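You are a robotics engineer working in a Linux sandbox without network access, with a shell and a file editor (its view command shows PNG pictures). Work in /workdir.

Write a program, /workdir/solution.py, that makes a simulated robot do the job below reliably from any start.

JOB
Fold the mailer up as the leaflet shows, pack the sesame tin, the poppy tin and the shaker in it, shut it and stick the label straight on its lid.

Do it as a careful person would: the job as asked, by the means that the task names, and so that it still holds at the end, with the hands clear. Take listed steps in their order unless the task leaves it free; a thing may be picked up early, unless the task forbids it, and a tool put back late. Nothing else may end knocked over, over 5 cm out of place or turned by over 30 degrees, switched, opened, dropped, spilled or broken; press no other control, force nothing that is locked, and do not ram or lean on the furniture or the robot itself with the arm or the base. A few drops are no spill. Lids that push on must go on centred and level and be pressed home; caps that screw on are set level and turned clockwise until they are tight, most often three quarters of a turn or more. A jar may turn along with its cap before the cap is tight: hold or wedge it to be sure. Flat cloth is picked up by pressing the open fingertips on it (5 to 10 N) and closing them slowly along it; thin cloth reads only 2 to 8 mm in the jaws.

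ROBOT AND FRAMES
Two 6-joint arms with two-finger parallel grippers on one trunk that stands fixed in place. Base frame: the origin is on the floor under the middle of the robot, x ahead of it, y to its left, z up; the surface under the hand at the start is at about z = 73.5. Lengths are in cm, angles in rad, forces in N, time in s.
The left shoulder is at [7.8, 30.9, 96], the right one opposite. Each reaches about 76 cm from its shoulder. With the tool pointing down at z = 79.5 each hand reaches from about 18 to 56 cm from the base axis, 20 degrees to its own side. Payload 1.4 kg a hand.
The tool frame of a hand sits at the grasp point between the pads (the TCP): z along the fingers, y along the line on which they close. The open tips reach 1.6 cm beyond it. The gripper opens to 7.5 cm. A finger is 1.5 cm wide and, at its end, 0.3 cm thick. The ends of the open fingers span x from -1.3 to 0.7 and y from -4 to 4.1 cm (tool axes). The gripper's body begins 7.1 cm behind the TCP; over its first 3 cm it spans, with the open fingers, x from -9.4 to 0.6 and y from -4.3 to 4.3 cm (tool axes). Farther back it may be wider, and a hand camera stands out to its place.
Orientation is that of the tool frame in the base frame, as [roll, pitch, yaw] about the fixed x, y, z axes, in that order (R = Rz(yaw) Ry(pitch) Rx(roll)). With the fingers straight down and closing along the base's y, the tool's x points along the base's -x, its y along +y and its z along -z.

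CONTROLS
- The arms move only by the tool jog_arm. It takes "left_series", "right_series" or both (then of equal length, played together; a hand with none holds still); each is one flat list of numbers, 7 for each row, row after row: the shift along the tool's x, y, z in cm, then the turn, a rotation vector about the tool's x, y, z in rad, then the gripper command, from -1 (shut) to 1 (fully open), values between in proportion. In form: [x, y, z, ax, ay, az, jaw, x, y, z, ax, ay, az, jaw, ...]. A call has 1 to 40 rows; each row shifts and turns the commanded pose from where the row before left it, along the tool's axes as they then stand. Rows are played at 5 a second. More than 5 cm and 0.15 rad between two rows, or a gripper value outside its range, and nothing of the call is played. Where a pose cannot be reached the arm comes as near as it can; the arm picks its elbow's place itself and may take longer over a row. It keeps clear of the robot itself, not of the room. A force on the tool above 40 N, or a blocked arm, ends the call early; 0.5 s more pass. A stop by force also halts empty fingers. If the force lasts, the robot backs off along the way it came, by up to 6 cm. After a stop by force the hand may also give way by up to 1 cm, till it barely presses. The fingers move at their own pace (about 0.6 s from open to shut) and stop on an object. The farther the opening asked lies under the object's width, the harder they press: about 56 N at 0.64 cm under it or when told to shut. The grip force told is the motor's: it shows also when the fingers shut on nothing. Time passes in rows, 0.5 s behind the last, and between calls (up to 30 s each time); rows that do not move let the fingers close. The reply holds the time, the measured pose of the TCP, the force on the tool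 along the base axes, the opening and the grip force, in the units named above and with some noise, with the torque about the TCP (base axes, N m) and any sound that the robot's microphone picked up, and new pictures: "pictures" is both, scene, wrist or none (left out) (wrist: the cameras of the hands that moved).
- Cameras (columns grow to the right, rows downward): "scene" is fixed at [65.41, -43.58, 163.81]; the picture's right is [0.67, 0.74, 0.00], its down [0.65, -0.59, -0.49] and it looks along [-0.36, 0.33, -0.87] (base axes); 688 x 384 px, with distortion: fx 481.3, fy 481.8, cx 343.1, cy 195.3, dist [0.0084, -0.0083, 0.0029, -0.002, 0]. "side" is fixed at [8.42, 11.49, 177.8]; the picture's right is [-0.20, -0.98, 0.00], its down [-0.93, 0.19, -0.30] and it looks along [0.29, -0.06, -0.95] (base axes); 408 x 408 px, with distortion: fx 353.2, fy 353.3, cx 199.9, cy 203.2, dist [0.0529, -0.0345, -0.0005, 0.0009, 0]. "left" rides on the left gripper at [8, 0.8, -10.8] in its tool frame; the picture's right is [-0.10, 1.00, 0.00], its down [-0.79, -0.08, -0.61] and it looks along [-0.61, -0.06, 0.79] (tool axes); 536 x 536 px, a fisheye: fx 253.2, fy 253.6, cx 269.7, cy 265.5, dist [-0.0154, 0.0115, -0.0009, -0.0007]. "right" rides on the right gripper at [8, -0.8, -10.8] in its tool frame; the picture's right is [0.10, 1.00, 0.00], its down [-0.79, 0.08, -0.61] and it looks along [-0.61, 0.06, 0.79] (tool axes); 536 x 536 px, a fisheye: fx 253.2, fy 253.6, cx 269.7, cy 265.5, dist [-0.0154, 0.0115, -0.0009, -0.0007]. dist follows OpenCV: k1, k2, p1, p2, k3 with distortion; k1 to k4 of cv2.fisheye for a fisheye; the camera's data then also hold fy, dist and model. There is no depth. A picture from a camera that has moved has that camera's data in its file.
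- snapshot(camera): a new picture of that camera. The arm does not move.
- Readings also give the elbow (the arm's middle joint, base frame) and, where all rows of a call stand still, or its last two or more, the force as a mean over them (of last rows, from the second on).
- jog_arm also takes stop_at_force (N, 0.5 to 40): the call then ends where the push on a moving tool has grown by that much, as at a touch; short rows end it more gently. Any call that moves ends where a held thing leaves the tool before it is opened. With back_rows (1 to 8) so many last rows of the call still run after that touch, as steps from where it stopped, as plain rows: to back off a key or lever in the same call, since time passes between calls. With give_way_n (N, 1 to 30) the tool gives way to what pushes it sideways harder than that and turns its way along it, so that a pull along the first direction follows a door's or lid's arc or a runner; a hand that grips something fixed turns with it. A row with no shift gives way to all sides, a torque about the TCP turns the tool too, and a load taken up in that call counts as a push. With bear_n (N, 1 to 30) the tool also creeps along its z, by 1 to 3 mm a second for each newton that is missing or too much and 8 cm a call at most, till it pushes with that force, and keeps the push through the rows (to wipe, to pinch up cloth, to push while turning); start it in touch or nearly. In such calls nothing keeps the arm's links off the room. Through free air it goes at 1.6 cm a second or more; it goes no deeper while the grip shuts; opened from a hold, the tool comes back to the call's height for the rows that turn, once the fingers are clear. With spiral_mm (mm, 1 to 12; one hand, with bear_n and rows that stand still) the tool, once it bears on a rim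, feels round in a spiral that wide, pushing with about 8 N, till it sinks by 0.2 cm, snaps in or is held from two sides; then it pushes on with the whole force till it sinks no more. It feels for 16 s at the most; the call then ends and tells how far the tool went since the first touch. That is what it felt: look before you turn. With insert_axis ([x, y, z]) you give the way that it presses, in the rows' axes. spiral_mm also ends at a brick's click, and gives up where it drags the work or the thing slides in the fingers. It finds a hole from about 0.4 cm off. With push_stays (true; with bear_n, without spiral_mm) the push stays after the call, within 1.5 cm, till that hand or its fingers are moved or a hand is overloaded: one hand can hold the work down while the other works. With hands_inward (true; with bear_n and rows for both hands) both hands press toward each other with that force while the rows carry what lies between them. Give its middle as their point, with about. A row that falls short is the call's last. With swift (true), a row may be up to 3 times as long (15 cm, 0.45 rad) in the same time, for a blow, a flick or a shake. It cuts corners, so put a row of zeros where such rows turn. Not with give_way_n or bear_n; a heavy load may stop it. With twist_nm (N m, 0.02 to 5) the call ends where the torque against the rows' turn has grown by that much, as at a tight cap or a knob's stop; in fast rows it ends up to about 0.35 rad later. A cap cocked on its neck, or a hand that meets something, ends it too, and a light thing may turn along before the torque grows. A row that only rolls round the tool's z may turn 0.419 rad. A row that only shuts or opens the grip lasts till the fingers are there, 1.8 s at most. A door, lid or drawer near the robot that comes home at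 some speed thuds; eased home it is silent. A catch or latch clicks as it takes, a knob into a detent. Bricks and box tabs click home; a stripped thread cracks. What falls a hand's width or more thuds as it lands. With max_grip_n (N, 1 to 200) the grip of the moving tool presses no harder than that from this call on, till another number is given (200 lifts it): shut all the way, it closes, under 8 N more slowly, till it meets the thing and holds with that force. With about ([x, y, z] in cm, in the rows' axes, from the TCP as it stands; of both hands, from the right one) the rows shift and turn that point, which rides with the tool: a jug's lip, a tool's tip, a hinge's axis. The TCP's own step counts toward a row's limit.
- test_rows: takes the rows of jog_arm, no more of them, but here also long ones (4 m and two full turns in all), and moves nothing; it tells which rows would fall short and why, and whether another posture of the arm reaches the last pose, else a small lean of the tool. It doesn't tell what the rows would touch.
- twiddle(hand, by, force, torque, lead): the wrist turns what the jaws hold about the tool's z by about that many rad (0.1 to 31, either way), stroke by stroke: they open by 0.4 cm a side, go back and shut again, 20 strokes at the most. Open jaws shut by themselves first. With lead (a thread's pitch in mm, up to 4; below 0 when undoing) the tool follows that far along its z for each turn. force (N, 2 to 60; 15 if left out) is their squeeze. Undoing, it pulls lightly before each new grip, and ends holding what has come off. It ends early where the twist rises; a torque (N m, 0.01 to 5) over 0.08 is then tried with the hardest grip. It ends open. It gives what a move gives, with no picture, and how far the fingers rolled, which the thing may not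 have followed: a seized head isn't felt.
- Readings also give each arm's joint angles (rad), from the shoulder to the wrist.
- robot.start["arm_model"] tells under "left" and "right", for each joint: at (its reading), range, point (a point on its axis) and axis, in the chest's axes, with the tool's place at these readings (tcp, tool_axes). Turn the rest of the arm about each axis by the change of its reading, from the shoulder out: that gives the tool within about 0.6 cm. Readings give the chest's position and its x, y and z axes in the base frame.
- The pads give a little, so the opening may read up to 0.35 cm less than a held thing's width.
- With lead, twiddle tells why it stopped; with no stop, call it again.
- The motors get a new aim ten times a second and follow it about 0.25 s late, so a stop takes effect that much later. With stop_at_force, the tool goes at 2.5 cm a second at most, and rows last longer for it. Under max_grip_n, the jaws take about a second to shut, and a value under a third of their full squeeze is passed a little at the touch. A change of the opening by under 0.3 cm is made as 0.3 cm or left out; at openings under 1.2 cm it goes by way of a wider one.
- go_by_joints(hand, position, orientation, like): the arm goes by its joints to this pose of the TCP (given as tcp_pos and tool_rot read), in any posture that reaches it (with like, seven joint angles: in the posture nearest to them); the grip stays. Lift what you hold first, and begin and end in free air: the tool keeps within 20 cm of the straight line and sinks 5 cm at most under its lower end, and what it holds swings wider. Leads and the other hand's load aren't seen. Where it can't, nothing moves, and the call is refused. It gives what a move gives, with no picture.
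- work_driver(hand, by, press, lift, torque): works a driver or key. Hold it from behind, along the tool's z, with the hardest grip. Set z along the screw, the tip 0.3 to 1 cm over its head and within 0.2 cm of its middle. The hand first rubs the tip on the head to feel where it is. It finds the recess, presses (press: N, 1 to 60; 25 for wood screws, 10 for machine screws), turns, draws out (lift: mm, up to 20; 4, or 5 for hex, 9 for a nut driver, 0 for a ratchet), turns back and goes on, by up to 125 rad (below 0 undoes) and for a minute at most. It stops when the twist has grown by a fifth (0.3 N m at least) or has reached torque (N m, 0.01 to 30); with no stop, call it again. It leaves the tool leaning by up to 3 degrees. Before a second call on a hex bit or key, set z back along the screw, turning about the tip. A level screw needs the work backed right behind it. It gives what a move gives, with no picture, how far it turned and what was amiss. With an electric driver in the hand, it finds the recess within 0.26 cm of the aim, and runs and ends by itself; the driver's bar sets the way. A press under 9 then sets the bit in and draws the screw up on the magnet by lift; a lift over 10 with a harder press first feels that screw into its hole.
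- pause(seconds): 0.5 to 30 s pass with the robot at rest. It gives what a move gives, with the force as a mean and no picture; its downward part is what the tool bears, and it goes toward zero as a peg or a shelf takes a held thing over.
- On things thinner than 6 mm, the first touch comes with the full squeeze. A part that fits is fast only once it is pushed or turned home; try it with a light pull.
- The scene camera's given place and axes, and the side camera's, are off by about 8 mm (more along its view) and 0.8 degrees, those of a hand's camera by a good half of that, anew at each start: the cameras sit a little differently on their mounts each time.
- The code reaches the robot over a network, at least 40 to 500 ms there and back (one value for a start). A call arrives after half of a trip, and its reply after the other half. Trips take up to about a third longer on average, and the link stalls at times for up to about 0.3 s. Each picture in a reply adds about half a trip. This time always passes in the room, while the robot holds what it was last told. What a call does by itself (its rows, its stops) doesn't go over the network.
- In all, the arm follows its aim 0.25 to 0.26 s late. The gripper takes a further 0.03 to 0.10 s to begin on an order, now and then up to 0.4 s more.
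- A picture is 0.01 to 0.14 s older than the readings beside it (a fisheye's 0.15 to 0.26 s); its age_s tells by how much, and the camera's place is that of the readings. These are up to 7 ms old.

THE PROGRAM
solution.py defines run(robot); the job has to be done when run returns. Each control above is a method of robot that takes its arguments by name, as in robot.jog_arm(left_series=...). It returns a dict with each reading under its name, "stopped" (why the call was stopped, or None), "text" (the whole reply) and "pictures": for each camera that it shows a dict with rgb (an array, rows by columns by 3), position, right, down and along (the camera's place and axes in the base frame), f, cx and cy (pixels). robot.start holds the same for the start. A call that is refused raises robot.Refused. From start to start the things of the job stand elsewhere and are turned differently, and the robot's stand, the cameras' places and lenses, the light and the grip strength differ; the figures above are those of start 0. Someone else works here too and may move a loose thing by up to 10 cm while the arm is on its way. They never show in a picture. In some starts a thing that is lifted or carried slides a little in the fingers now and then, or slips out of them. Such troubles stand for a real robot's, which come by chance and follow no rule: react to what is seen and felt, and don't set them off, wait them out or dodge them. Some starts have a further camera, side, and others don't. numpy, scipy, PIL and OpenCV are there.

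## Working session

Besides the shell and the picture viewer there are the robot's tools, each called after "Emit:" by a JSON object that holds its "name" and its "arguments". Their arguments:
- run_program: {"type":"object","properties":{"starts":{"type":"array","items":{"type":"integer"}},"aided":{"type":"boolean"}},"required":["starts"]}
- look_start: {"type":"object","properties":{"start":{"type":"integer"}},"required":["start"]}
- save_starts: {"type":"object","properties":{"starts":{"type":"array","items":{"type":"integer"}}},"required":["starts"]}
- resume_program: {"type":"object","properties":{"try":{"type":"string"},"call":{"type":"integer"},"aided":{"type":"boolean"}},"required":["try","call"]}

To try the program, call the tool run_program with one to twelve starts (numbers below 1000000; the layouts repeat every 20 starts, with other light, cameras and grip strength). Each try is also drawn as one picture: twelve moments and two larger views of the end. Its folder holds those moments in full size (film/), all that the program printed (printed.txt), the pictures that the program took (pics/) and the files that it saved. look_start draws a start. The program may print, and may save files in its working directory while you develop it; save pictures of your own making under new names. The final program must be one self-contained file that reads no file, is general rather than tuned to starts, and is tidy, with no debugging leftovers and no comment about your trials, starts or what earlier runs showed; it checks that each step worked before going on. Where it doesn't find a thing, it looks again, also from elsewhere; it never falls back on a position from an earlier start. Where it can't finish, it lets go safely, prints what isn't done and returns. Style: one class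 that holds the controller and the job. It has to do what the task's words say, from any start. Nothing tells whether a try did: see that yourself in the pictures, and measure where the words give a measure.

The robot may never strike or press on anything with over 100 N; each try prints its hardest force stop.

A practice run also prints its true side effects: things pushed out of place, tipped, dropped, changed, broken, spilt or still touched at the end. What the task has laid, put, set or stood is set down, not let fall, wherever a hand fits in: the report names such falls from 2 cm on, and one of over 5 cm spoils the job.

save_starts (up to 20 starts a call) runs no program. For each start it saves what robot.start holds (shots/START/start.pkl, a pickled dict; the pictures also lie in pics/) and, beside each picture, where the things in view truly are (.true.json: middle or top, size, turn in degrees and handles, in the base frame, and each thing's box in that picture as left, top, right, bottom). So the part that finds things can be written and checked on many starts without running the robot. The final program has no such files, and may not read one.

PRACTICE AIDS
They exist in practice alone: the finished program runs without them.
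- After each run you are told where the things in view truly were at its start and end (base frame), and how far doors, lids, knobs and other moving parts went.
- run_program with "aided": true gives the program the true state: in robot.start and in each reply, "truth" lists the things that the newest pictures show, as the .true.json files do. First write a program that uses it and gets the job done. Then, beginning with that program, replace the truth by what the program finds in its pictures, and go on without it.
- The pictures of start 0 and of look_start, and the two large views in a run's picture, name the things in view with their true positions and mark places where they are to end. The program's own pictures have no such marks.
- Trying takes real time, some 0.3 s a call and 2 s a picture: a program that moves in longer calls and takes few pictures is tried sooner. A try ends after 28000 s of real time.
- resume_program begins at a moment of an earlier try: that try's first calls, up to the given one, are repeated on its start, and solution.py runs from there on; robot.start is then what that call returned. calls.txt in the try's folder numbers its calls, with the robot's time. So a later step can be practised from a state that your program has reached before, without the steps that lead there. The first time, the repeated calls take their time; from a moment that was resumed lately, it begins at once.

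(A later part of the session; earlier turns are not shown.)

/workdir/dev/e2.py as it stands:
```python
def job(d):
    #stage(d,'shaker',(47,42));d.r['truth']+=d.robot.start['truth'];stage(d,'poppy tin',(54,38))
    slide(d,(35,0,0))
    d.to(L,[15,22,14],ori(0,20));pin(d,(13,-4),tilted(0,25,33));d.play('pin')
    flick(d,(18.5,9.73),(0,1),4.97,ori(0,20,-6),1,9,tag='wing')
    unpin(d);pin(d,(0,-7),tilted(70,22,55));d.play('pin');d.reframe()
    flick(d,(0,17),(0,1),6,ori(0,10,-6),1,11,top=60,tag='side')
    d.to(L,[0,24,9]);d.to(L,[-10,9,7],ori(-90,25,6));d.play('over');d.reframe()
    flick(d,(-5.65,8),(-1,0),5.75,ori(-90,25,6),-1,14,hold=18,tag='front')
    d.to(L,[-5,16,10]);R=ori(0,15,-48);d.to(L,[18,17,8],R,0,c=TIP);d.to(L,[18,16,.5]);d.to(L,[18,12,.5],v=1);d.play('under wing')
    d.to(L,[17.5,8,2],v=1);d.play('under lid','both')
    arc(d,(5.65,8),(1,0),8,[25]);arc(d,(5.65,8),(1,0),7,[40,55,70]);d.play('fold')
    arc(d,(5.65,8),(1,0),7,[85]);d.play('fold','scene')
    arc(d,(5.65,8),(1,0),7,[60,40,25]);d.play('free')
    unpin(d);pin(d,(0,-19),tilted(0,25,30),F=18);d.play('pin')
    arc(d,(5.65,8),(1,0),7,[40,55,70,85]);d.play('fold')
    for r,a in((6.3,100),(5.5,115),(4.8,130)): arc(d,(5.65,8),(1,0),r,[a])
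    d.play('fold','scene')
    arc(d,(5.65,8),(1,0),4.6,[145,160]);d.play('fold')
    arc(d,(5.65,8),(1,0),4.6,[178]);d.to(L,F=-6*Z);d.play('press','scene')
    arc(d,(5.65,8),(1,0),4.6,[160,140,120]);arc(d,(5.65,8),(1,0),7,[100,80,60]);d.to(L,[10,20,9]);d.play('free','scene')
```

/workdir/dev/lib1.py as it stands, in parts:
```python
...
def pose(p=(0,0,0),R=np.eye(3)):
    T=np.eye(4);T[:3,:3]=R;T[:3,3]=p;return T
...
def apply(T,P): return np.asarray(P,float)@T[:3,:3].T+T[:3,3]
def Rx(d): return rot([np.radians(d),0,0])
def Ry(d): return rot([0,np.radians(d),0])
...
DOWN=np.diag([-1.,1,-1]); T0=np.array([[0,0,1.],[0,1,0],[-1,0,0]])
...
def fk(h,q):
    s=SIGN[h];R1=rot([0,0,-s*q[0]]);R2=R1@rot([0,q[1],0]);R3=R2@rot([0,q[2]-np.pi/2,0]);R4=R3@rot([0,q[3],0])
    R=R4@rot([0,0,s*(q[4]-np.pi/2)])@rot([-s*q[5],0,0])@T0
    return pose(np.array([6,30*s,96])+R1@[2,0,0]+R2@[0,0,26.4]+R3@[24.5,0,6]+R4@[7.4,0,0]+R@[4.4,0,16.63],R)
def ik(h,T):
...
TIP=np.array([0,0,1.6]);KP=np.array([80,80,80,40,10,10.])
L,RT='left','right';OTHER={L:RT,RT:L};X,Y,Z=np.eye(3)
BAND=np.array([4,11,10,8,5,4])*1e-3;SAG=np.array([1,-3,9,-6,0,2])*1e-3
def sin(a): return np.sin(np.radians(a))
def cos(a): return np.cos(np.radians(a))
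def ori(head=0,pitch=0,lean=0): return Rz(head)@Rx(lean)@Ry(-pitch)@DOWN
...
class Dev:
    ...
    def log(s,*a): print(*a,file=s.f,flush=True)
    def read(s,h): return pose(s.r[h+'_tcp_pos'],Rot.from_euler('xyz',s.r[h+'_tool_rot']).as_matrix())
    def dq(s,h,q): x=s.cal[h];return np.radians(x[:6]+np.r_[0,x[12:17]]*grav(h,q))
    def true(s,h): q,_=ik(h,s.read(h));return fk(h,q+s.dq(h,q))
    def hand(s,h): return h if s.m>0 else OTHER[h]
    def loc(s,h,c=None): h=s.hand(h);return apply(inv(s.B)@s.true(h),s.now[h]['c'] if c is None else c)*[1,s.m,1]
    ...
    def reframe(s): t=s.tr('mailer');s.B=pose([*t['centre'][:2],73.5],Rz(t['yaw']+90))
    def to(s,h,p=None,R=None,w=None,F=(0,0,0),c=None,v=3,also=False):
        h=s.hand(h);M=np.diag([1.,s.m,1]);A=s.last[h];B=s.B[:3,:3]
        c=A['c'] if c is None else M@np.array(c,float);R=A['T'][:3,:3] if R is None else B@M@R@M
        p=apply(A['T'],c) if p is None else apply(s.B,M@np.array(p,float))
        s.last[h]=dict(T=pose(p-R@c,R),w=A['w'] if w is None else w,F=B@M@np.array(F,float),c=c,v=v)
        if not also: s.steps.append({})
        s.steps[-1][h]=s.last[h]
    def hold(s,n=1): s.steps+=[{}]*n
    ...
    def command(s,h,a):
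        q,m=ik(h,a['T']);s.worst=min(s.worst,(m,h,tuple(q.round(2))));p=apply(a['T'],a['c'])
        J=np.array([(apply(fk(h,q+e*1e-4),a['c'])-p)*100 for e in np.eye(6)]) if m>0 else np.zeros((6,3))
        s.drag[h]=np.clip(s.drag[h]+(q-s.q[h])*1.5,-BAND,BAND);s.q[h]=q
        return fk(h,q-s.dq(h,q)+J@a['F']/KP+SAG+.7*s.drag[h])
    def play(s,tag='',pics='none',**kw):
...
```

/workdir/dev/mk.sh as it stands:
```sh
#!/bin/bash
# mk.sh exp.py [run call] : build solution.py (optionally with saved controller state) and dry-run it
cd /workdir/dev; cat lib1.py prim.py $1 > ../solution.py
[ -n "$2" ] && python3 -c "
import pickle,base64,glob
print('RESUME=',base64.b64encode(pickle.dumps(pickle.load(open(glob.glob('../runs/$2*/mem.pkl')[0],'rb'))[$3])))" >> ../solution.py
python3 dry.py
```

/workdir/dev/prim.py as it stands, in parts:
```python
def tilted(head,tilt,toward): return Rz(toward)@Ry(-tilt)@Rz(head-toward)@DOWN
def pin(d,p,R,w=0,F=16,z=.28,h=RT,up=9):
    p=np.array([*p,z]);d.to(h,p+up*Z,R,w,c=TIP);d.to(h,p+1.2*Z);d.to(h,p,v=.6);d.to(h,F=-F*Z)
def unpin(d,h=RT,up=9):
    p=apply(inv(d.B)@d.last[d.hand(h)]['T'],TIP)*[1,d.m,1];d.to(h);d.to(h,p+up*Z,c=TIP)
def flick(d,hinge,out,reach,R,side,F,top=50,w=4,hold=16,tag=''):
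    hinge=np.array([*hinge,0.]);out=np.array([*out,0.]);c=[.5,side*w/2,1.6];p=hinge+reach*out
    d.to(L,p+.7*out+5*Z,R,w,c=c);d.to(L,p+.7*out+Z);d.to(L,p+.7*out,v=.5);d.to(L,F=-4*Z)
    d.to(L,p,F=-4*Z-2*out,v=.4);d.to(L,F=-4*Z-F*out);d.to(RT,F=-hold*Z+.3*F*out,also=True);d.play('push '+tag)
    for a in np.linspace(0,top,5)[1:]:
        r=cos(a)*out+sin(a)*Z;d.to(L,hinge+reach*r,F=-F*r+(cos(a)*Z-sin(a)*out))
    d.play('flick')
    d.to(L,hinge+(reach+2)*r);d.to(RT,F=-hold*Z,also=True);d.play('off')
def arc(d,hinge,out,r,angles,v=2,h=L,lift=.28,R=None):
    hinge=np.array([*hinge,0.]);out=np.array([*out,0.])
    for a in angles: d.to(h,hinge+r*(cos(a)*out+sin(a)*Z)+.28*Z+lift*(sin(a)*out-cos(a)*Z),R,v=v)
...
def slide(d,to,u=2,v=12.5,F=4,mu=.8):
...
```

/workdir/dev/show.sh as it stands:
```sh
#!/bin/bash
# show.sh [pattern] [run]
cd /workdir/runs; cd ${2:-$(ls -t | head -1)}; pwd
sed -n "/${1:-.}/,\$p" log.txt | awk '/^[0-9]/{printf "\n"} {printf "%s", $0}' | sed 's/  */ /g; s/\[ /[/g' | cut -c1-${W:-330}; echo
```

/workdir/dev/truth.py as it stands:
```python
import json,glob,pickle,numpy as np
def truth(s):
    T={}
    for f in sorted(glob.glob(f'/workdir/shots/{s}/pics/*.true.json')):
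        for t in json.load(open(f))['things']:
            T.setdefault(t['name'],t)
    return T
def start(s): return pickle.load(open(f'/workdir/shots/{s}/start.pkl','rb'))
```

Emit:
{"name": "resume_program", "arguments": {"try": "012_start16", "call": 2, "aided": true}}

```text
start 16: the program ran to its end; ended at 78 s after 23 calls; force stops 1, the hardest at 40 N; side effects: gift box right inner is still touched; picture: runs/014_start16/film.png
truly, at the start (base frame, cm): mailer middle [28.3, -1.7, 73.6], turned -89.0 degrees; sesame tin middle [66.3, 25.2, 74.7], turned -146.0 degrees; mailer inside top [28.7, -1.7, 73.8], turned -89.0 degrees; poppy tin middle [54.9, 18.0, 74.7], turned -46.0 degrees; shaker middle [45.6, 27.9, 75.2], turned 151.0 degrees; label middle [48.3, -29.9, 81.0], turned -102.0 degrees; mailer left inner wall middle [27.8, 18.5, 73.6], turned to 0.0 degrees (shut 90.0, open 0.0); mailer left wall top middle [27.9, 15.3, 73.6], turned to 0.0 degrees (shut 90.0, open 0.0); mailer left back ear middle [36.4, 11.5, 73.6], turned to 0.0 degrees (shut 90.0, open 0.0); mailer left outer wall middle [28.0, 12.1, 73.6], turned to 0.0 degrees (shut 90.0, open 0.0); mailer left lid wing middle [45.0, 10.5, 73.6], turned to 0.0 degrees (shut 90.0, open 0.0); mailer right outer wall middle [28.6, -15.4, 73.6], turned to 0.0 degrees (shut 90.0, open 0.0); mailer right front ear middle [20.2, -14.9, 73.6], turned to -0.0 degrees (shut 90.0, open 0.0); mailer front wall middle [19.8, -1.9, 73.6], turned to -0.0 degrees (shut 90.0, open 0.0); mailer right wall top middle [28.7, -18.7, 73.6], turned to 0.0 degrees (shut 90.0, open 0.0); mailer left front ear middle [19.6, 11.1, 73.6], turned to -0.0 degrees (shut 90.0, open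 0.0)
truly, at the end (base frame, cm): mailer middle [34.5, -0.4, 73.7], turned -95.0 degrees; sesame tin middle [66.3, 25.2, 74.7], turned -146.0 degrees; mailer inside top [34.9, -0.5, 73.8], turned -95.0 degrees; poppy tin middle [54.1, 37.3, 74.7], turned -22.0 degrees; shaker middle [47.3, 41.2, 75.2], turned 170.0 degrees; label middle [48.3, -29.9, 81.0], turned -102.0 degrees; mailer right inner wall middle [32.9, -20.5, 73.6], turned to 0.5 degrees (shut 90.0, open 0.0); mailer right wall top middle [33.1, -17.4, 73.6], turned to -0.4 degrees (shut 90.0, open 0.0); mailer left back ear middle [43.9, 11.8, 73.7], turned to 0.3 degrees (shut 90.0, open 0.0); mailer right outer wall middle [33.4, -14.1, 73.6], turned to -0.0 degrees (shut 90.0, open 0.0); mailer left lid wing middle [52.4, 10.0, 73.7], turned to 0.9 degrees (shut 90.0, open 0.0); mailer right front ear middle [25.0, -12.7, 73.7], turned to 0.0 degrees (shut 90.0, open 0.0); mailer back wall middle [43.0, -1.1, 73.7], turned to 0.0 degrees (shut 90.0, open 0.0); mailer left outer wall middle [35.6, 13.3, 73.7], turned to 0.3 degrees (shut 90.0, open 0.0); mailer right back ear middle [41.8, -14.0, 73.7], turned to 0.2 degrees (shut 90.0, open 0.0); mailer left wall top middle [35.8, 16.5, 73.7], turned to 2.9 degrees (shut 90.0, open 0.0)
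truly, parts that move: mailer left inner wall turns from 90 (shut) to 0 (open) degrees: 0 at the start, 0 to 36.1 on the way, 12.1 at the end; mailer left wall top turns from 90 (shut) to 0 (open) degrees: 0 at the start, 0 to 18.1 on the way, 2.9 at the end; mailer left back ear turns from 90 (shut) to 0 (open) degrees: 0 at the start, 0 to 0.3 on the way, 0.3 at the end; mailer left outer wall turns from 90 (shut) to 0 (open) degrees: 0 at the start, 0 to 0.4 on the way, 0.3 at the end; mailer left lid wing turns from 90 (shut) to 0 (open) degrees: 0 at the start, 0 to 1 on the way, 0.9 at the end; mailer right outer wall turns from 90 (shut) to 0 (open) degrees: 0 at the start, 0 to 0.1 on the way, -0 at the end; mailer right front ear turns from 90 (shut) to 0 (open) degrees: -0 at the start, -0 to -0 on the way, 0 at the end; mailer front wall turns from 90 (shut) to 0 (open) degrees: -0 at the start, -0 to 0.1 on the way, 0.1 at the end
```

```bash
cd /workdir/dev; ./show.sh
```

```text
/workdir/runs/014_start16

3 press t 23 l [1.5 12.6 0.4] e [-0.5 0.1 0.1] F [-4 2 8] w 0.0 r [1.7 -12.7 0.5] e [-0.3 -0.2 0.2] F [0 1 9] w 0.0 
4 drag t 25 l [1.5 12.9 0.4] e [-0.5 0.4 0.1] F [-9 2 6] w 0.0 r [1.2 -13. 0.5] e [-0.8 -0.5 0.2] F [-4 -2 5] w 0.0 M=[33.6,-0.4,73.7]0/0
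5 drag t 26 l [1.8 12.5 0.4] e [-0.2 -0. 0.1] F [-3 3 4] w 0.0 r [1.2 -12.9 0.5] e [-0.8 -0.4 0.2] F [-2 -2 5] w 0.0 M=[33.6,-0.4,73.6]0/0
6 drag t 27 l [1.9 12.7 0.3] e [-0.1 0.2 0.1] F [-4 2 6] w 0.0 r [1.3 -12.9 0.4] e [-0.7 -0.4 0.2] F [-2 -2 6] w 0.0 
7 up t 29 l [1.9 12.6 9.3] e [-0.1 0.1 -0. ] F [1 0 -2] w 0.0 r [1.8 -12.7 9.3] e [-0.2 -0.2 -0. ] F [-4 -1 -3] w 0.0 M=[33.6,-0.4,73.7]0/0
8 pin t 35 l [15. 22. 13.9] e [-0. 0. -0.1] F [-2 0 0] w 0.0 r [12.6 -4.1 0.3] e [-0.4 -0.1 -0. ] F [-5 -3 22] w 0.0 
9 push wing t 38 l [17.9 14.2 -0. ] e [-0.6 -0.5 -0. ] F [3 8 2] w 4.0 r [12.5 -3.7 0.4] e [-0.5 0.3 0.1] F [2 -2 20] w 0.0 
10 flick t 39 l [16.3 9.5 2.4] e [-2.2 -3.4 -1.4] F [-11 4 1] w 4.0 LLW=1
11 off t 40 l [18.2 14.4 5.1] e [-0.3 0.2 -0.2] F [-10 2 0] w 4.0 r [12.7 -4.2 0.3] e [-0.3 -0.2 0. ] F [-2 -1 22] w 0.0 
12 pin t 46 r [-0.4 -7.2 0.5] e [-0.4 -0.2 0.2] F [-6 -4 24] w 0.0 M=[33.7,-0.4,73.6]0/0
13 push side t 50 l [-0.4 22.5 -0. ] e [-0.4 -0.5 -0. ] F [-5 11 4] w 4.0 r [-0.6 -7. 0.5] e [-0.5 -0. 0.2] F [-4 -5 23] w 0.0 
14 flick t 51 l [-0.5 20.3 4.8] e [-0.5 0.3 -0.4] F [2 6 2] w 4.0 LIW=36 LWT=18
15 off t 52 l [0.1 21.1 7. ] e [0.1 0.1 0.1] F [0 -1 -2] w 4.0 r [-0.5 -7.3 0.5] e [-0.4 -0.3 0.2] F [-7 -6 26] w 0.0 LIW=12 LWT=2
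16 over t 56 l [-10.1 9.2 6.9] e [-0.1 0.2 -0.1] F [2 0 3] w 4.0 
17 push front t 58 left hand SHORT: row 6 (row 6: the arm would meet the robot's body; short by 0.5 cm and 0. l [-12.3 8.3 0.2] e [-0.9 0.3 0.2] F [-2 2 11] w 4.0 r [-0.5 -7.2 0.5] e [-0.4 -0.2 0.2] F [-5 -3 24] w 0.0 
18 flick t 60 l [-6.2 10.5 3.6] e [3.2 2.5 -0.8] F [-2 4 -1] w 4.0 LWT=3 M=[34.5,-0.3,73.6]-4/0
19 off t 61 l [-11.1 8.8 5. ] e [-0.5 0.8 -0.9] F [1 -1 2] w 4.0 r [-0.1 -7.2 0.5] e [0. -0.2 0.3] F [-6 1 20] w 0.0 
20 under wing t 66 stopped in row 25 (left hand): the force on the tool passed its limit at 40 N (the reading l [17.7 15.3 0.1] e [-0.3 3.3 -0.4] F [-8 0 4] w 0.0 M=[34.5,-0.3,73.7]-4/0
21 under lid t 68 l [17.2 8. 1.5] e [-0.3 -0. -0.5] F [0 1 -1] w 0.0 M=[34.5,-0.4,73.7]-5/0
22 fold t 70 l [8.1 8. 6.5] e [-0.2 -0. -0.3] F [6 -1 -4] w 0.0 
23 fold t 71 l [6.2 7.9 6.9] e [-0.3 -0.1 -0.3] F [4 -1 -2] w 0.0 
24 free t 73 l [12. 8.1 2.6] e [-0.1 0.1 -0.4] F [-6 0 4] w 0.0 
25 pin t 78 right hand SHORT: row 22 (row 22: the arm would meet the robot's body; short by 1.3 cm and r [-0.6 -19.4 0.3] e [-0.6 -0.4 0. ] F [-4 -2 26] w 0.0 
```

```bash
cd /workdir/dev; python3 - <<'E'
s=open('lib1.py').read()
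s=s.replace("def sin(a)","FLEX=np.array([.1,.1,.15,.2,.12,.1])\ndef sin(a)")
s=s.replace("    def true(s,h): q,_=ik(h,s.read(h));return fk(h,q+s.dq(h,q))","    def true(s,h): q,_=ik(h,s.read(h));e=ik(h,s.cmd[h])[0]-q-SAG;return fk(h,q+s.dq(h,q)-FLEX*(e-np.clip(e,-BAND,BAND)))")
s=s.replace("J@a['F']/KP+","J@a['F']/KP*(1+FLEX)+")
open('lib1.py','w').write(s)
s=open('prim.py').read()
a=s.index('def flick');b=s.index('def arc')
s=s[:a]+'''def flick(d,hinge,out,reach,R,side,F,top=50,w=4,hold=14,tag=''):
    hinge=np.array([*hinge,0.]);out=np.array([*out,0.]);c=[.5,side*w/2,1.6];p=hinge+reach*out;along=np.cross(Z,out)
    def polar(): e=d.loc(L)-hinge;return np.hypot(e@out,e[2]),np.degrees(np.arctan2(e[2],e@out))
    for k in range(4):
        d.to(L,p+.7*out+4*Z,R,w,c=c);d.to(L,p+.7*out+Z);d.to(L,p+.7*out,v=.5);d.to(L,F=-4*Z)
        d.to(L,p,F=-4*Z-2*out,v=.4);d.to(L,F=-4*Z-F*out);d.to(RT,F=-hold*Z+.3*F*out,also=True);d.play('push '+tag)
        o=hinge+along*((d.loc(L)-hinge)@along);ok=True
        for A in([8,16],np.linspace(16,top,4)[1:]):
            for a in A: r=cos(a)*out+sin(a)*Z;d.to(L,o+reach*r,F=-F*r+2*(cos(a)*Z-sin(a)*out))
            d.play('flick');d.log(np.array(polar()))
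            if polar()[0]<reach-1.2: ok=A[-1]>20;break
        d.to(L,o+(reach+1)*r+Z);d.to(RT,F=-hold*Z,also=True);d.play('off')
        if ok: return
    raise Stop
'''+s[b:]
s=s.replace('w=0,F=16','w=0,F=14')
open('prim.py','w').write(s)
s=open('e2.py').read()
s=s.replace("(35,0,0)","(38.5,0,0)").replace("1,9,tag","1,11,tag").replace("tilted(0,25,30),F=18","tilted(40,20,25),F=16").replace("pin(d,(13,-4),tilted(0,25,33))","pin(d,(12.5,-6),tilted(0,25,30))").replace("(18.5,9.73),(0,1),4.97,ori(0,20,-6)","(18.7,9.73),(0,1),4.97,ori(0,25,-6)").replace("hold=18","hold=16")
open('e2.py','w').write(s)
E
./mk.sh e2.py 012 2
```

```text
calls 31 time 72
```

Emit:
{"name": "resume_program", "arguments": {"try": "012_start16", "call": 2, "aided": true}}

```text
start 16: the program ran to its end; ended at 76 s after 28 calls; force stops 0; side effects: gift box is still touched; picture: runs/015_start16/film.png
truly, at the start (base frame, cm): mailer middle [28.3, -1.7, 73.6], turned -89.0 degrees; sesame tin middle [66.3, 25.2, 74.7], turned -146.0 degrees; mailer inside top [28.7, -1.7, 73.8], turned -89.0 degrees; poppy tin middle [54.9, 18.0, 74.7], turned -46.0 degrees; shaker middle [45.6, 27.9, 75.2], turned 151.0 degrees; label middle [48.3, -29.9, 81.0], turned -102.0 degrees; mailer left inner wall middle [27.8, 18.5, 73.6], turned to 0.0 degrees (shut 90.0, open 0.0); mailer left wall top middle [27.9, 15.3, 73.6], turned to 0.0 degrees (shut 90.0, open 0.0); mailer left back ear middle [36.4, 11.5, 73.6], turned to 0.0 degrees (shut 90.0, open 0.0); mailer left outer wall middle [28.0, 12.1, 73.6], turned to 0.0 degrees (shut 90.0, open 0.0); mailer left lid wing middle [45.0, 10.5, 73.6], turned to 0.0 degrees (shut 90.0, open 0.0); mailer right outer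 wall middle [28.6, -15.4, 73.6], turned to 0.0 degrees (shut 90.0, open 0.0); mailer right front ear middle [20.2, -14.9, 73.6], turned to -0.0 degrees (shut 90.0, open 0.0); mailer front wall middle [19.8, -1.9, 73.6], turned to -0.0 degrees (shut 90.0, open 0.0); mailer right wall top middle [28.7, -18.7, 73.6], turned to 0.0 degrees (shut 90.0, open 0.0); mailer left front ear middle [19.6, 11.1, 73.6], turned to -0.0 degrees (shut 90.0, open 0.0)
truly, at the end (base frame, cm): mailer middle [37.3, -0.3, 73.6], turned -95.0 degrees; sesame tin middle [66.3, 25.2, 74.7], turned -146.0 degrees; mailer inside top [37.7, -0.3, 73.8], turned -95.0 degrees; poppy tin middle [54.1, 37.3, 74.7], turned -22.0 degrees; shaker middle [47.3, 41.2, 75.2], turned 170.0 degrees; label middle [48.3, -29.9, 81.0], turned -102.0 degrees; mailer right outer wall middle [36.0, -13.9, 73.7], turned to 0.1 degrees (shut 90.0, open 0.0); mailer left front ear middle [30.2, 13.5, 73.7], turned to 0.0 degrees (shut 90.0, open 0.0); mailer right wall top middle [35.7, -17.2, 73.7], turned to 0.2 degrees (shut 90.0, open 0.0); mailer right front ear middle [27.7, -12.4, 73.7], turned to 0.1 degrees (shut 90.0, open 0.0); mailer front wall middle [28.8, 0.6, 73.7], turned to 0.0 degrees (shut 90.0, open 0.0); mailer right back ear middle [44.4, -14.0, 73.7], turned to 0.2 degrees (shut 90.0, open 0.0); mailer right inner wall middle [35.4, -20.3, 73.7], turned to -0.0 degrees (shut 90.0, open 0.0); mailer back wall middle [45.8, -1.1, 73.7], turned to 0.1 degrees (shut 90.0, open 0.0); mailer left outer wall middle [38.6, 13.4, 73.7], turned to 0.4 degrees (shut 90.0, open 0.0); mailer left wall top middle [38.9, 16.7, 73.7], turned to 0.4 degrees (shut 90.0, open 0.0)
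truly, parts that move: mailer left inner wall turns from 90 (shut) to 0 (open) degrees: 0 at the start, 0 to 49.4 on the way, 19.6 at the end; mailer left wall top turns from 90 (shut) to 0 (open) degrees: 0 at the start, 0 to 11.4 on the way, 0.4 at the end; mailer left back ear turns from 90 (shut) to 0 (open) degrees: 0 at the start, 0 to 0.2 on the way, 0.2 at the end; mailer left outer wall turns from 90 (shut) to 0 (open) degrees: 0 at the start, -0.1 to 0.4 on the way, 0.4 at the end; mailer left lid wing turns from 90 (shut) to 0 (open) degrees: 0 at the start, 0 to 30.6 on the way, 9.5 at the end; mailer right outer wall turns from 90 (shut) to 0 (open) degrees: 0 at the start, 0 to 0.1 on the way, 0.1 at the end; mailer right front ear turns from 90 (shut) to 0 (open) degrees: -0 at the start, -0 to 0.1 on the way, 0.1 at the end; mailer front wall turns from 90 (shut) to 0 (open) degrees: -0 at the start, -0 to -0 on the way, 0 at the end
```

```bash
cd /workdir/dev; ./show.sh
```

```text
/workdir/runs/015_start16

3 press t 23 l [1.6 12.5 0.5] e [-0.4 -0. 0.2] F [-6 3 9] w 0.0 r [1.8 -12.7 0.5] e [-0.2 -0.2 0.2] F [-2 -1 10] w 0.0 
4 drag t 26 l [1.6 13.1 0.4] e [-0.4 0.6 0.1] F [-4 0 4] w 0.0 r [1. -13.1 0.4] e [-1. -0.6 0.2] F [-6 -2 5] w 0.0 M=[36.3,-0.3,73.7]0/0
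5 drag t 27 l [1.7 12.9 0.4] e [-0.3 0.4 0.1] F [-1 2 4] w 0.0 r [1. -13. 0.5] e [-1. -0.5 0.2] F [-2 -2 5] w 0.0 M=[36.3,-0.3,73.6]0/0
6 drag t 28 l [1.6 12.9 0.4] e [-0.4 0.4 0.1] F [-3 2 4] w 0.0 r [1. -13. 0.5] e [-1. -0.5 0.2] F [-2 -2 6] w 0.0 
7 up t 29 l [1.9 12.7 9.3] e [-0.1 0.2 -0. ] F [0 0 -5] w 0.0 r [1.7 -12.8 9.2] e [-0.3 -0.3 -0.1] F [-8 -2 -1] w 0.0 M=[36.3,-0.3,73.7]0/0
8 pin t 35 l [15. 22. 13.9] e [-0. 0. -0.1] F [-2 0 0] w 0.0 r [12.6 -5.8 0.9] e [0.1 0.2 0.6] F [0 0 20] w 0.0 
9 push wing t 38 l [18.4 14.7 0.1] e [-0.3 0. 0.1] F [7 9 3] w 4.0 r [12.4 -5.7 0.9] e [-0.1 0.3 0.6] F [-3 -4 19] w 0.0 
10 flick t 39 l [18.5 14.6 1.4] e [0.1 0.1 0. ] F [5 9 0] w 4.0 LLW=16[5.1 15.9]
11 flick t 40 l [18.5 14.1 2.4] e [0. 1.2 -1.4] F [-5 12 2] w 4.0 LLW=31[5. 28.9]
12 off t 41 l [18.4 13.3 5.5] e [-0. -0.3 -0.1] F [-2 1 -3] w 4.0 r [12.5 -5.8 0.9] e [0. 0.2 0.6] F [-3 -3 21] w 0.0 LLW=10
13 pin t 46 r [0. -7. 0.8] e [0. -0. 0.5] F [-3 -2 22] w 0.0 M=[36.3,-0.3,73.6]0/0
14 push side t 50 l [-0.3 23. -0. ] e [-0.3 0. -0. ] F [0 13 2] w 4.0 r [-0.2 -7. 0.8] e [-0.2 0. 0.5] F [-3 -5 19] w 0.0 
15 flick t 51 l [-0.4 22.8 1.9] e [-0.1 0. 0.2] F [0 11 0] w 4.0 LIW=9 LWT=9[6.1 18. ]
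16 flick t 52 l [-0.4 20.2 5. ] e [-0.1 0.2 -0.2] F [2 6 4] w 4.0 LIW=49 LWT=11[5.9 57.8]
17 off t 53 l [-0.3 20.5 7. ] e [-0. -0. -0.1] F [8 -2 -2] w 4.0 r [0. -7. 0.9] e [0. -0. 0.6] F [0 0 21] w 0.0 LIW=20 LWT=0
18 over t 57 l [-10.1 9.1 6.9] e [-0.1 0.1 -0.1] F [2 1 2] w 4.0 
19 push front t 60 l [-4.9 9.2 1.7] e [6.5 1.2 1.7] F [-5 2 3] w 4.0 r [0.2 -6.7 0.8] e [0.2 0.3 0.5] F [1 -3 24] w 0.0 M=[37.3,-0.3,73.6]-5/0
20 flick t 61 l [-3.7 10. 4. ] e [7.5 0.7 2.4] F [-1 0 -2] w 4.0 [4.5 116.4]
21 off t 62 l [-12.3 9.7 2.8] e [-0.2 0.4 -0. ] F [0 1 -2] w 4.0 r [0.3 -6.7 0.9] e [0.3 0.3 0.6] F [-2 -3 24] w 0.0 
22 push front t 64 l [-4.3 9.1 2.1] e [7.1 1.1 2.1] F [-2 1 0] w 4.0 r [0.1 -6.7 0.9] e [0.1 0.3 0.6] F [0 -2 25] w 0.0 
23 flick t 65 l [-3.7 9.7 4.1] e [7.5 0.7 2.5] F [-1 -1 -4] w 4.0 [4.5 115.5]
24 off t 66 l [-12.3 9.4 2.7] e [-0.2 0.3 -0.2] F [4 -4 -2] w 4.0 r [0.3 -6.8 0.9] e [0.3 0.2 0.6] F [-2 -2 24] w 0.0 
25 push front t 69 l [-4.4 9.3 1.8] e [7. 1.3 1.8] F [-3 0 -3] w 4.0 r [0.2 -6.7 0.8] e [0.2 0.3 0.6] F [1 -3 27] w 0.0 
26 flick t 70 l [-3.7 9.9 4. ] e [7.5 0.7 2.4] F [2 1 -7] w 4.0 [4.4 115.7]
27 off t 71 l [-12.5 9.7 2.9] e [-0.3 0.4 0. ] F [-2 2 -2] w 4.0 r [0.3 -6.7 0.9] e [0.3 0.3 0.6] F [-3 -4 25] w 0.0 
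28 push front t 73 l [-4.5 8.9 1.8] e [6.9 0.9 1.8] F [-3 6 2] w 4.0 r [0.3 -6.6 0.9] e [0.3 0.4 0.7] F [0 -5 25] w 0.0 
29 flick t 74 l [-3.7 9.4 3.9] e [7.5 0.5 2.3] F [0 -2 -2] w 4.0 [4.4 116.3]
30 off t 76 l [-12.4 9.2 2.7] e [-0.3 0.3 -0.2] F [4 -2 -2] w 4.0 r [0.3 -6.7 0.9] e [0.3 0.3 0.6] F [-3 -2 23] w 0.0 
```

```bash
cd /workdir/dev; sed -i 's/FLEX=np.array(\[.1,.1,.15,.2,.12,.1\])/FLEX=np.array([.1,0,.03,.1,.12,.1])/' lib1.py; cat > e3.py <<'E'
def job(d):
    d.to(L,[8,20,9]);R=ori(0,20,-45);d.to(L,[18.5,17,6],R,0,c=TIP);d.to(L,[18.5,16,.45],v=2);d.play('down');d.to(L,[18.5,14,.45],v=.7);d.to(L,[18.5,12,1],v=1);d.play('under wing')
    d.to(L,[17.5,8,2],v=1);d.play('under lid','both')
    arc(d,(5.65,8),(1,0),8,[25]);arc(d,(5.65,8),(1,0),7,[40,55,70]);d.play('fold')
    arc(d,(5.65,8),(1,0),7,[90]);d.play('fold','scene')
    arc(d,(5.65,8),(1,0),7,[60,40,25]);d.play('free')
    unpin(d);pin(d,(0,-19),tilted(40,20,25),F=16);d.play('pin')
    arc(d,(5.65,8),(1,0),7,[40,55,70,85]);d.play('fold')
    for r,a in((6.3,100),(5.5,115),(4.8,130)): arc(d,(5.65,8),(1,0),r,[a])
    d.play('fold','scene')
    arc(d,(5.65,8),(1,0),4.6,[145,160]);d.play('fold')
    arc(d,(5.65,8),(1,0),4.6,[178]);d.to(L,F=-6*Z);d.play('press','scene')
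    arc(d,(5.65,8),(1,0),4.6,[160,140,120]);arc(d,(5.65,8),(1,0),7,[100,80,60]);d.to(L,[10,20,9]);d.play('free','scene');d.reframe()
    unpin(d);pin(d,(1,-5),tilted(70,22,55));d.to(L,[-5,22,12]);d.to(L,[-11,4,7],ori(-90,25,6));d.play('over');d.reframe()
    flick(d,(-5.65,3),(-1,0),5.75,ori(-90,25,6),-1,12,hold=18,tag='front')
E
./mk.sh e3.py 015 17
```

```text
33 flick finger-body:1.1
calls 17 time 39
```

Emit:
{"name": "resume_program", "arguments": {"try": "015_start16", "call": 17, "aided": true}}

```text
start 16: the program ran to its end; ended at 97 s after 20 calls; force stops 1, the hardest at 40 N; side effects: gift box is still touched; gift box front is still touched; picture: runs/016_start16/film.png
truly, at the start (base frame, cm): mailer middle [28.3, -1.7, 73.6], turned -89.0 degrees; sesame tin middle [66.3, 25.2, 74.7], turned -146.0 degrees; mailer inside top [28.7, -1.7, 73.8], turned -89.0 degrees; poppy tin middle [54.9, 18.0, 74.7], turned -46.0 degrees; shaker middle [45.6, 27.9, 75.2], turned 151.0 degrees; label middle [48.3, -29.9, 81.0], turned -102.0 degrees; mailer left inner wall middle [27.8, 18.5, 73.6], turned to 0.0 degrees (shut 90.0, open 0.0); mailer left wall top middle [27.9, 15.3, 73.6], turned to 0.0 degrees (shut 90.0, open 0.0); mailer left back ear middle [36.4, 11.5, 73.6], turned to 0.0 degrees (shut 90.0, open 0.0); mailer left outer wall middle [28.0, 12.1, 73.6], turned to 0.0 degrees (shut 90.0, open 0.0); mailer left lid wing middle [45.0, 10.5, 73.6], turned to 0.0 degrees (shut 90.0, open 0.0); mailer right outer wall middle [28.6, -15.4, 73.6], turned to 0.0 degrees (shut 90.0, open 0.0); mailer right front ear middle [20.2, -14.9, 73.6], turned to -0.0 degrees (shut 90.0, open 0.0); mailer front wall middle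 [19.8, -1.9, 73.6], turned to -0.0 degrees (shut 90.0, open 0.0); mailer right wall top middle [28.7, -18.7, 73.6], turned to 0.0 degrees (shut 90.0, open 0.0); mailer left front ear middle [19.6, 11.1, 73.6], turned to -0.0 degrees (shut 90.0, open 0.0)
truly, at the end (base frame, cm): mailer middle [38.8, -0.5, 73.6], turned -103.0 degrees; sesame tin middle [66.3, 25.2, 74.7], turned -146.0 degrees; mailer inside top [39.2, -0.5, 73.8], turned -103.0 degrees; poppy tin middle [54.1, 37.3, 74.7], turned -22.0 degrees; shaker middle [47.3, 41.2, 75.2], turned 170.0 degrees; label middle [48.3, -29.9, 81.0], turned -102.0 degrees; mailer front wall middle [30.5, 1.5, 73.6], turned to 0.0 degrees (shut 90.0, open 0.0); mailer right outer wall middle [35.7, -13.8, 73.7], turned to 0.2 degrees (shut 90.0, open 0.0); mailer left front ear middle [33.5, 14.1, 73.7], turned to 0.0 degrees (shut 90.0, open 0.0); mailer back wall middle [47.1, -2.4, 73.7], turned to 0.1 degrees (shut 90.0, open 0.0); mailer right back ear middle [44.0, -15.0, 73.7], turned to 0.2 degrees (shut 90.0, open 0.0); mailer right front ear middle [27.6, -11.2, 73.7], turned to 0.1 degrees (shut 90.0, open 0.0); mailer right wall top middle [34.9, -17.0, 73.7], turned to -0.5 degrees (shut 90.0, open 0.0); mailer left outer wall middle [41.9, 12.9, 73.7], turned to 0.3 degrees (shut 90.0, open 0.0); mailer right inner wall middle [34.2, -20.1, 73.7], turned to 0.5 degrees (shut 90.0, open 0.0); mailer left wall top middle [42.6, 16.1, 73.7], turned to 0.3 degrees (shut 90.0, open 0.0)
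truly, parts that move: mailer left inner wall turns from 90 (shut) to 0 (open) degrees: 0 at the start, 0 to 49.4 on the way, 19.8 at the end; mailer left wall top turns from 90 (shut) to 0 (open) degrees: 0 at the start, 0 to 11.4 on the way, 0.3 at the end; mailer left back ear turns from 90 (shut) to 0 (open) degrees: 0 at the start, 0 to 0.3 on the way, 0.3 at the end; mailer left outer wall turns from 90 (shut) to 0 (open) degrees: 0 at the start, -0.1 to 0.3 on the way, 0.3 at the end; mailer left lid wing turns from 90 (shut) to 0 (open) degrees: 0 at the start, 0 to 61.2 on the way, 28.2 at the end; mailer right outer wall turns from 90 (shut) to 0 (open) degrees: 0 at the start, 0 to 0.2 on the way, 0.2 at the end; mailer right front ear turns from 90 (shut) to 0 (open) degrees: -0 at the start, -0 to 0.1 on the way, 0.1 at the end; mailer front wall turns from 90 (shut) to 0 (open) degrees: -0 at the start, -0 to 0.1 on the way, 0 at the end
```

```bash
cd /workdir/dev; ./show.sh; head -3 ../runs/015*/calls.txt
```

```text
/workdir/runs/016_start16

18 down t 56 l [18.3 15.9 0.2] e [-0.2 -0.1 -0.2] F [-1 0 1] w 0.0 
19 under wing t 58 l [19. 14. 0.1] e [0.5 2. -0.9] F [1 5 2] w 0.0 LLW=12 M=[36.6,-0.4,73.6]-2/0
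20 under lid t 60 l [19.4 9.7 2.2] e [1.9 1.7 0.2] F [3 3 -1] w 0.0 LLW=61 M=[37.2,-0.6,73.6]-5/0
21 fold t 62 l [8.3 8.1 6.4] e [-0.1 0.1 -0.3] F [5 -1 -4] w 0.0 
22 fold t 63 l [5.9 8.2 6.9] e [-0.1 0.2 -0.3] F [2 -2 -1] w 0.0 
23 free t 64 l [12. 8. 2.9] e [-0.1 -0. -0.1] F [-6 1 3] w 0.0 LLW=28
24 pin t 68 r [-0.4 -19.1 0.4] e [-0.4 -0.1 0.1] F [-1 0 23] w 0.0 M=[37.2,-0.6,73.7]-5/0
25 fold t 70 l [6.3 8.2 7. ] e [-0.3 0.2 -0.2] F [8 1 -4] w 0.0 
26 fold t 71 l [2.4 8.1 4.1] e [-0.4 0.1 -0.1] F [2 2 2] w 0.0 
27 fold t 72 l [1. 8.2 2. ] e [-0.5 0.2 -0.1] F [2 0 0] w 0.0 
28 press t 73 l [0.5 8.2 0.4] e [-0.6 0.2 -0.4] F [2 2 9] w 0.0 M=[37.2,-0.6,73.6]-5/0 RIW=1
29 free t 76 l [10. 20.1 9. ] e [-0. 0.1 -0. ] F [-4 0 -1] w 0.0 M=[37.2,-0.6,73.7]-5/0
30 over t 85 l [-11.2 4.1 6.7] e [-0.2 0.1 -0.3] F [2 2 0] w 0.0 r [0.7 -5. 0.5] e [-0.3 0. 0.2] F [0 0 21] w 0.0 M=[37.2,-0.6,73.6]-5/0
31 push front t 88 stopped in row 10 (right hand): the force on the tool passed its limit at 40 N (the readin l [-11.1 4.5 0.2] e [0.3 1.5 0.2] F [2 -2 0] w 4.0 r [1.7 -4.6 1. ] e [0.7 0.4 0.7] F [1 0 -1] w 0.0 M=[38.5,-0.4,73.7]-12/0 RIW=0
32 flick t 89 l [-4.7 5.4 3.9] e [6.5 0.8 2.3] F [3 -7 -3] w 4.0 [4. 104.3]
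33 off t 90 l [-11.7 4.9 2.7] e [0.5 0.3 -0.2] F [2 1 -5] w 4.0 r [1. -4.7 0.5] e [-0.5 -0.1 -0.4] F [0 -1 20] w 0.0 M=[38.5,-0.5,73.6]-12/0
34 push front t 92 left hand SHORT: row 9 (row 9: the arm would meet the other arm; short by 0.5 cm and 0.017 l [-6.6 4.1 1.3] e [4.8 1.1 1.3] F [-3 1 2] w 4.0 r [0.9 -4.8 0.4] e [-0.6 -0.3 -0.5] F [4 -2 20] w 0.0 M=[38.5,-0.4,73.6]-12/0
35 flick t 94 l [-4.3 5.3 4.1] e [6.9 1.1 2.5] F [0 -1 -2] w 4.0 [4.4 108.6]
36 off t 95 l [-11. 4.3 2.6] e [1.1 0.1 -0.3] F [5 -4 -4] w 4.0 r [1.1 -4.8 0.6] e [-0.3 -0.2 -0.4] F [1 1 19] w 0.0 
37 push front t 97 left hand SHORT: row 10 (row 10: the arm would meet the other arm; short by 0.6 cm and 0.0 l [-8.9 5.2 0.2] e [2.5 2.2 0.2] F [-11 5 4] w 4.0 r [1.1 -4.7 0.5] e [-0.4 -0.1 -0.4] F [0 -4 21] w 0.0 M=[38.8,-0.5,73.6]-13/0

1 8.6 s jog_arm
2 18.4 s jog_arm
3 22.8 s jog_arm
```

```bash
cd /workdir/dev; python3 - <<'E'
s=open('prim.py').read()
s=s.replace("d.to(L,o+reach*r,F=-F*r+2*(cos(a)*Z-sin(a)*out))","d.to(L,o+reach*r,F=-F*min(1,1.15-a/110)*r+2.5*(cos(a)*Z-sin(a)*out))").replace("top=50","top=70").replace("np.linspace(16,top,4)","np.linspace(16,top,5)")
s=s.replace("        o=hinge+along","        if polar()[0]<reach-1.5: d.to(L,d.loc(L)+3*Z);d.to(RT,F=-hold*Z,also=True);d.play('miss');d.reframe();continue\n        o=hinge+along")
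s+='''def wingT(a,b,lam=0): return pose([5.65,0,.14],Ry(-a))@pose([5.8,0,0],Ry(-lam))@pose([0,9.73,0],Rx(b))
'''
open('prim.py','w').write(s)
E
cat > e2.py <<'E'
def job(d):
    slide(d,(34,0,0))
    d.to(L,[15,22,14],ori(0,20));pin(d,(13.5,-4),tilted(0,25,30));d.play('pin')
    flick(d,(18.7,9.73),(0,1),4.97,ori(0,20,-6),1,10,tag='wing')
    unpin(d);pin(d,(-2,-7),tilted(60,22,45));d.play('pin');d.reframe()
    G=Rx(-90)@DOWN
    def at(a,b,r=3.0,**k): T=wingT(a,b);d.to(L,apply(T,[6.8,r,0]),T[:3,:3]@G,c=TIP,**k)
    d.to(L,[18,17,8]);at(0,45,8,w=4.5);at(0,45,v=1.5);d.hold();d.to(L,w=0);d.hold(2);d.play('pinch','scene')
    for a in(15,30,45): at(a,45)
    d.play('swing')
    for a,b in((60,40),(75,35),(90,30),(100,25)): at(a,b)
    d.play('swing','scene')
    for a,b in((80,25),(60,25),(48,25)): at(a,b)
    d.to(L,w=3);d.hold();at(48,25,8);d.play('free','scene')
    unpin(d);d.to(L,[2,20,12],tilted(-60,12,-55));d.play();d.reframe()
    slide(d,(39,0,0),u=0)
    d.to(L,[-8,15,9]);pin(d,(3.5,-5),tilted(10,20,40));d.to(L,[-11,4,7],ori(-90,25,6));d.play('over');d.reframe()
    flick(d,(-5.65,3),(-1,0),5.75,ori(-90,25,6),-1,9,hold=16,tag='front')
    c=[0,-2,.3];d.to(L,[-12.5,9,7],c=c);d.to(L,[-12.5,9,2]);arc(d,(-5.65,9),(-1,0),5.75,[20,40,60,80,96],lift=.2);d.play('fold')
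    d.to(L,c=[0,-2,1.6]);arc(d,(-5.65,9),(-1,0),4.5,[115,135]);d.play('fold');arc(d,(-5.65,9),(-1,0),4.5,[155,175]);d.play('fold');d.to(L,F=-6*Z);d.play('press','scene')
    arc(d,(-5.65,9),(-1,0),4.5,[150,120,90,60]);d.to(L,[-9,9,10]);d.play('free','scene')
    unpin(d);pin(d,(0,-19),tilted(40,20,25),F=16);d.to(L,[0,20,12],ori(0,10,-20),0,c=TIP);d.to(L,[13.5,18,5],ori(0,5,-62));d.to(L,[13.5,16,2.3]);d.to(L,[13.5,7.8,2.3]);d.play('pin','scene')
    arc(d,(5.65,7.8),(1,0),7,[30,45,60,75,90]);d.play('fold')
    for r,a in((7,105),(6.5,120),(5.5,135)): arc(d,(5.65,7.8),(1,0),r,[a],R=ori(0,5,-62+(a-90)/3))
    d.play('fold','scene')
    arc(d,(5.65,7.8),(1,0),4.6,[145,160]);d.play('fold')
    arc(d,(5.65,7.8),(1,0),4.6,[178]);d.to(L,F=-6*Z);d.play('press','scene')
    arc(d,(5.65,7.8),(1,0),4.6,[160,140]);arc(d,(5.65,7.8),(1,0),7,[115,100,80,60]);d.to(L,[11,20,9]);d.play('free','scene')
E
./mk.sh e2.py 012 2
```

```text
16 swing t 38  LIMIT left [ 0.1  1.   2.8 -2.3  0.5 -0. ]
17 free t 41  LIMIT left [ 0.   0.8  2.8 -2.   0.5 -0. ]
16 swing lcam-table:1.1 lwrist-plate:1.2
calls 38 time 92
```

```bash
cd /workdir/dev; cat > t1.py <<'E'
from dry import *
exec(open('prim.py').read())
for cx,cy in((30,0),(30,15),(34,0),(34,15)):
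  for p in(0,-10,-20):
    G=Rx(-90)@Ry(-p)@DOWN;o=[]
    for a in(0,30,50,60,70,80,90,100):
        ok=[b for b in range(0,91,10) if ik(L,pose([cx,cy,73.5])@wingT(a,b)@pose([6.8,4.6,0],G))[1]>.04]
        o.append(f'{a}:{min(ok)}-{max(ok)}' if ok else f'{a}:-')
    print(cx,cy,p,*o)
E
python3 t1.py
```

```text
30 0 0 0:10-90 30:10-90 50:10-90 60:10-90 70:10-90 80:10-90 90:- 100:-
30 0 -10 0:30-70 30:10-90 50:0-90 60:0-90 70:0-90 80:0-90 90:0-90 100:0-10
30 0 -20 0:- 30:20-90 50:10-90 60:0-90 70:0-90 80:0-90 90:0-90 100:0-90
30 15 0 0:30-90 30:20-90 50:20-90 60:20-90 70:30-60 80:30-50 90:- 100:-
30 15 -10 0:50-90 30:30-90 50:20-90 60:20-90 70:20-90 80:30-50 90:30-40 100:40-40
30 15 -20 0:- 30:30-90 50:20-90 60:20-90 70:10-90 80:20-90 90:20-50 100:30-40
34 0 0 0:10-70 30:10-90 50:10-90 60:10-90 70:10-90 80:10-90 90:- 100:-
34 0 -10 0:- 30:10-90 50:10-90 60:0-90 70:0-90 80:0-90 90:0-90 100:0-20
34 0 -20 0:- 30:20-90 50:10-90 60:0-90 70:0-90 80:0-90 90:0-90 100:0-90
34 15 0 0:50-90 30:20-90 50:20-90 60:20-90 70:20-90 80:30-50 90:- 100:-
34 15 -10 0:- 30:30-90 50:20-90 60:20-90 70:20-90 80:20-90 90:30-50 100:30-30
34 15 -20 0:- 30:40-90 50:20-90 60:20-90 70:10-90 80:10-90 90:20-60 100:30-40
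```

```bash
cd /workdir/dev; sed -i 's/((60,40),(75,35),(90,30),(100,25))/((60,45),(70,45),(80,45))/; s/((80,25),(60,25),(48,25))/((60,40),(40,35))/; s/at(48,25,8)/at(40,35,8)/' e2.py; ./mk.sh e2.py 012 2
```

```text
16 swing t 37  LIMIT left [ 0.2  0.5  2.9 -1.6  1.   0.1]
calls 38 time 91
```

Emit:
{"name": "resume_program", "arguments": {"try": "012_start16", "call": 2, "aided": true}}

```text
start 16: the program ran to its end; ended at 90 s after 32 calls; force stops 0; side effects: gift box is still touched; picture: runs/017_start16/film.png
truly, at the start (base frame, cm): mailer middle [28.3, -1.7, 73.6], turned -89.0 degrees; sesame tin middle [66.3, 25.2, 74.7], turned -146.0 degrees; mailer inside top [28.7, -1.7, 73.8], turned -89.0 degrees; poppy tin middle [54.9, 18.0, 74.7], turned -46.0 degrees; shaker middle [45.6, 27.9, 75.2], turned 151.0 degrees; label middle [48.3, -29.9, 81.0], turned -102.0 degrees; mailer left inner wall middle [27.8, 18.5, 73.6], turned to 0.0 degrees (shut 90.0, open 0.0); mailer left wall top middle [27.9, 15.3, 73.6], turned to 0.0 degrees (shut 90.0, open 0.0); mailer left back ear middle [36.4, 11.5, 73.6], turned to 0.0 degrees (shut 90.0, open 0.0); mailer left outer wall middle [28.0, 12.1, 73.6], turned to 0.0 degrees (shut 90.0, open 0.0); mailer left lid wing middle [45.0, 10.5, 73.6], turned to 0.0 degrees (shut 90.0, open 0.0); mailer right outer wall middle [28.6, -15.4, 73.6], turned to 0.0 degrees (shut 90.0, open 0.0); mailer right front ear middle [20.2, -14.9, 73.6], turned to -0.0 degrees (shut 90.0, open 0.0); mailer front wall middle [19.8, -1.9, 73.6], turned to -0.0 degrees (shut 90.0, open 0.0); mailer right wall top middle [28.7, -18.7, 73.6], turned to 0.0 degrees (shut 90.0, open 0.0); mailer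 left front ear middle [19.6, 11.1, 73.6], turned to -0.0 degrees (shut 90.0, open 0.0)
truly, at the end (base frame, cm): mailer middle [38.6, 0.5, 73.6], turned -96.0 degrees; sesame tin middle [66.3, 25.2, 74.7], turned -146.0 degrees; mailer inside top [39.0, 0.5, 73.8], turned -96.0 degrees; poppy tin middle [54.1, 37.3, 74.7], turned -22.0 degrees; shaker middle [47.3, 41.2, 75.2], turned 170.0 degrees; label middle [48.3, -29.9, 81.0], turned -102.0 degrees; mailer front wall middle [30.1, 1.4, 73.7], turned to 0.0 degrees (shut 90.0, open 0.0); mailer back wall middle [47.1, -0.4, 73.6], turned to 0.0 degrees (shut 90.0, open 0.0); mailer right outer wall middle [37.1, -13.2, 73.7], turned to 0.1 degrees (shut 90.0, open 0.0); mailer right back ear middle [45.5, -13.3, 73.7], turned to 0.1 degrees (shut 90.0, open 0.0); mailer left front ear middle [31.6, 14.3, 73.7], turned to 0.0 degrees (shut 90.0, open 0.0); mailer right wall top middle [36.7, -16.4, 73.7], turned to 0.3 degrees (shut 90.0, open 0.0); mailer left outer wall middle [40.1, 14.2, 73.7], turned to 0.1 degrees (shut 90.0, open 0.0); mailer right front ear middle [28.8, -11.5, 73.7], turned to 0.2 degrees (shut 90.0, open 0.0); mailer right inner wall middle [36.4, -19.6, 73.7], turned to -0.0 degrees (shut 90.0, open 0.0); mailer lid middle [55.4, -1.3, 73.7], turned to -0.0 degrees (shut 90.0, open 0.0)
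truly, parts that move: mailer left inner wall turns from 90 (shut) to 0 (open) degrees: 0 at the start, 0 to 0 on the way, -0 at the end; mailer left wall top turns from 90 (shut) to 0 (open) degrees: 0 at the start, 0 to 0.2 on the way, 0.2 at the end; mailer left back ear turns from 90 (shut) to 0 (open) degrees: 0 at the start, 0 to 0.1 on the way, 0.1 at the end; mailer left outer wall turns from 90 (shut) to 0 (open) degrees: 0 at the start, 0 to 0.2 on the way, 0.1 at the end; mailer left lid wing turns from 90 (shut) to 0 (open) degrees: 0 at the start, 0 to 18.8 on the way, 5.3 at the end; mailer right outer wall turns from 90 (shut) to 0 (open) degrees: 0 at the start, 0 to 0.1 on the way, 0.1 at the end; mailer right front ear turns from 90 (shut) to 0 (open) degrees: -0 at the start, -0 to 0.2 on the way, 0.2 at the end; mailer front wall turns from 90 (shut) to 0 (open) degrees: -0 at the start, -0 to 0.1 on the way, 0 at the end
```

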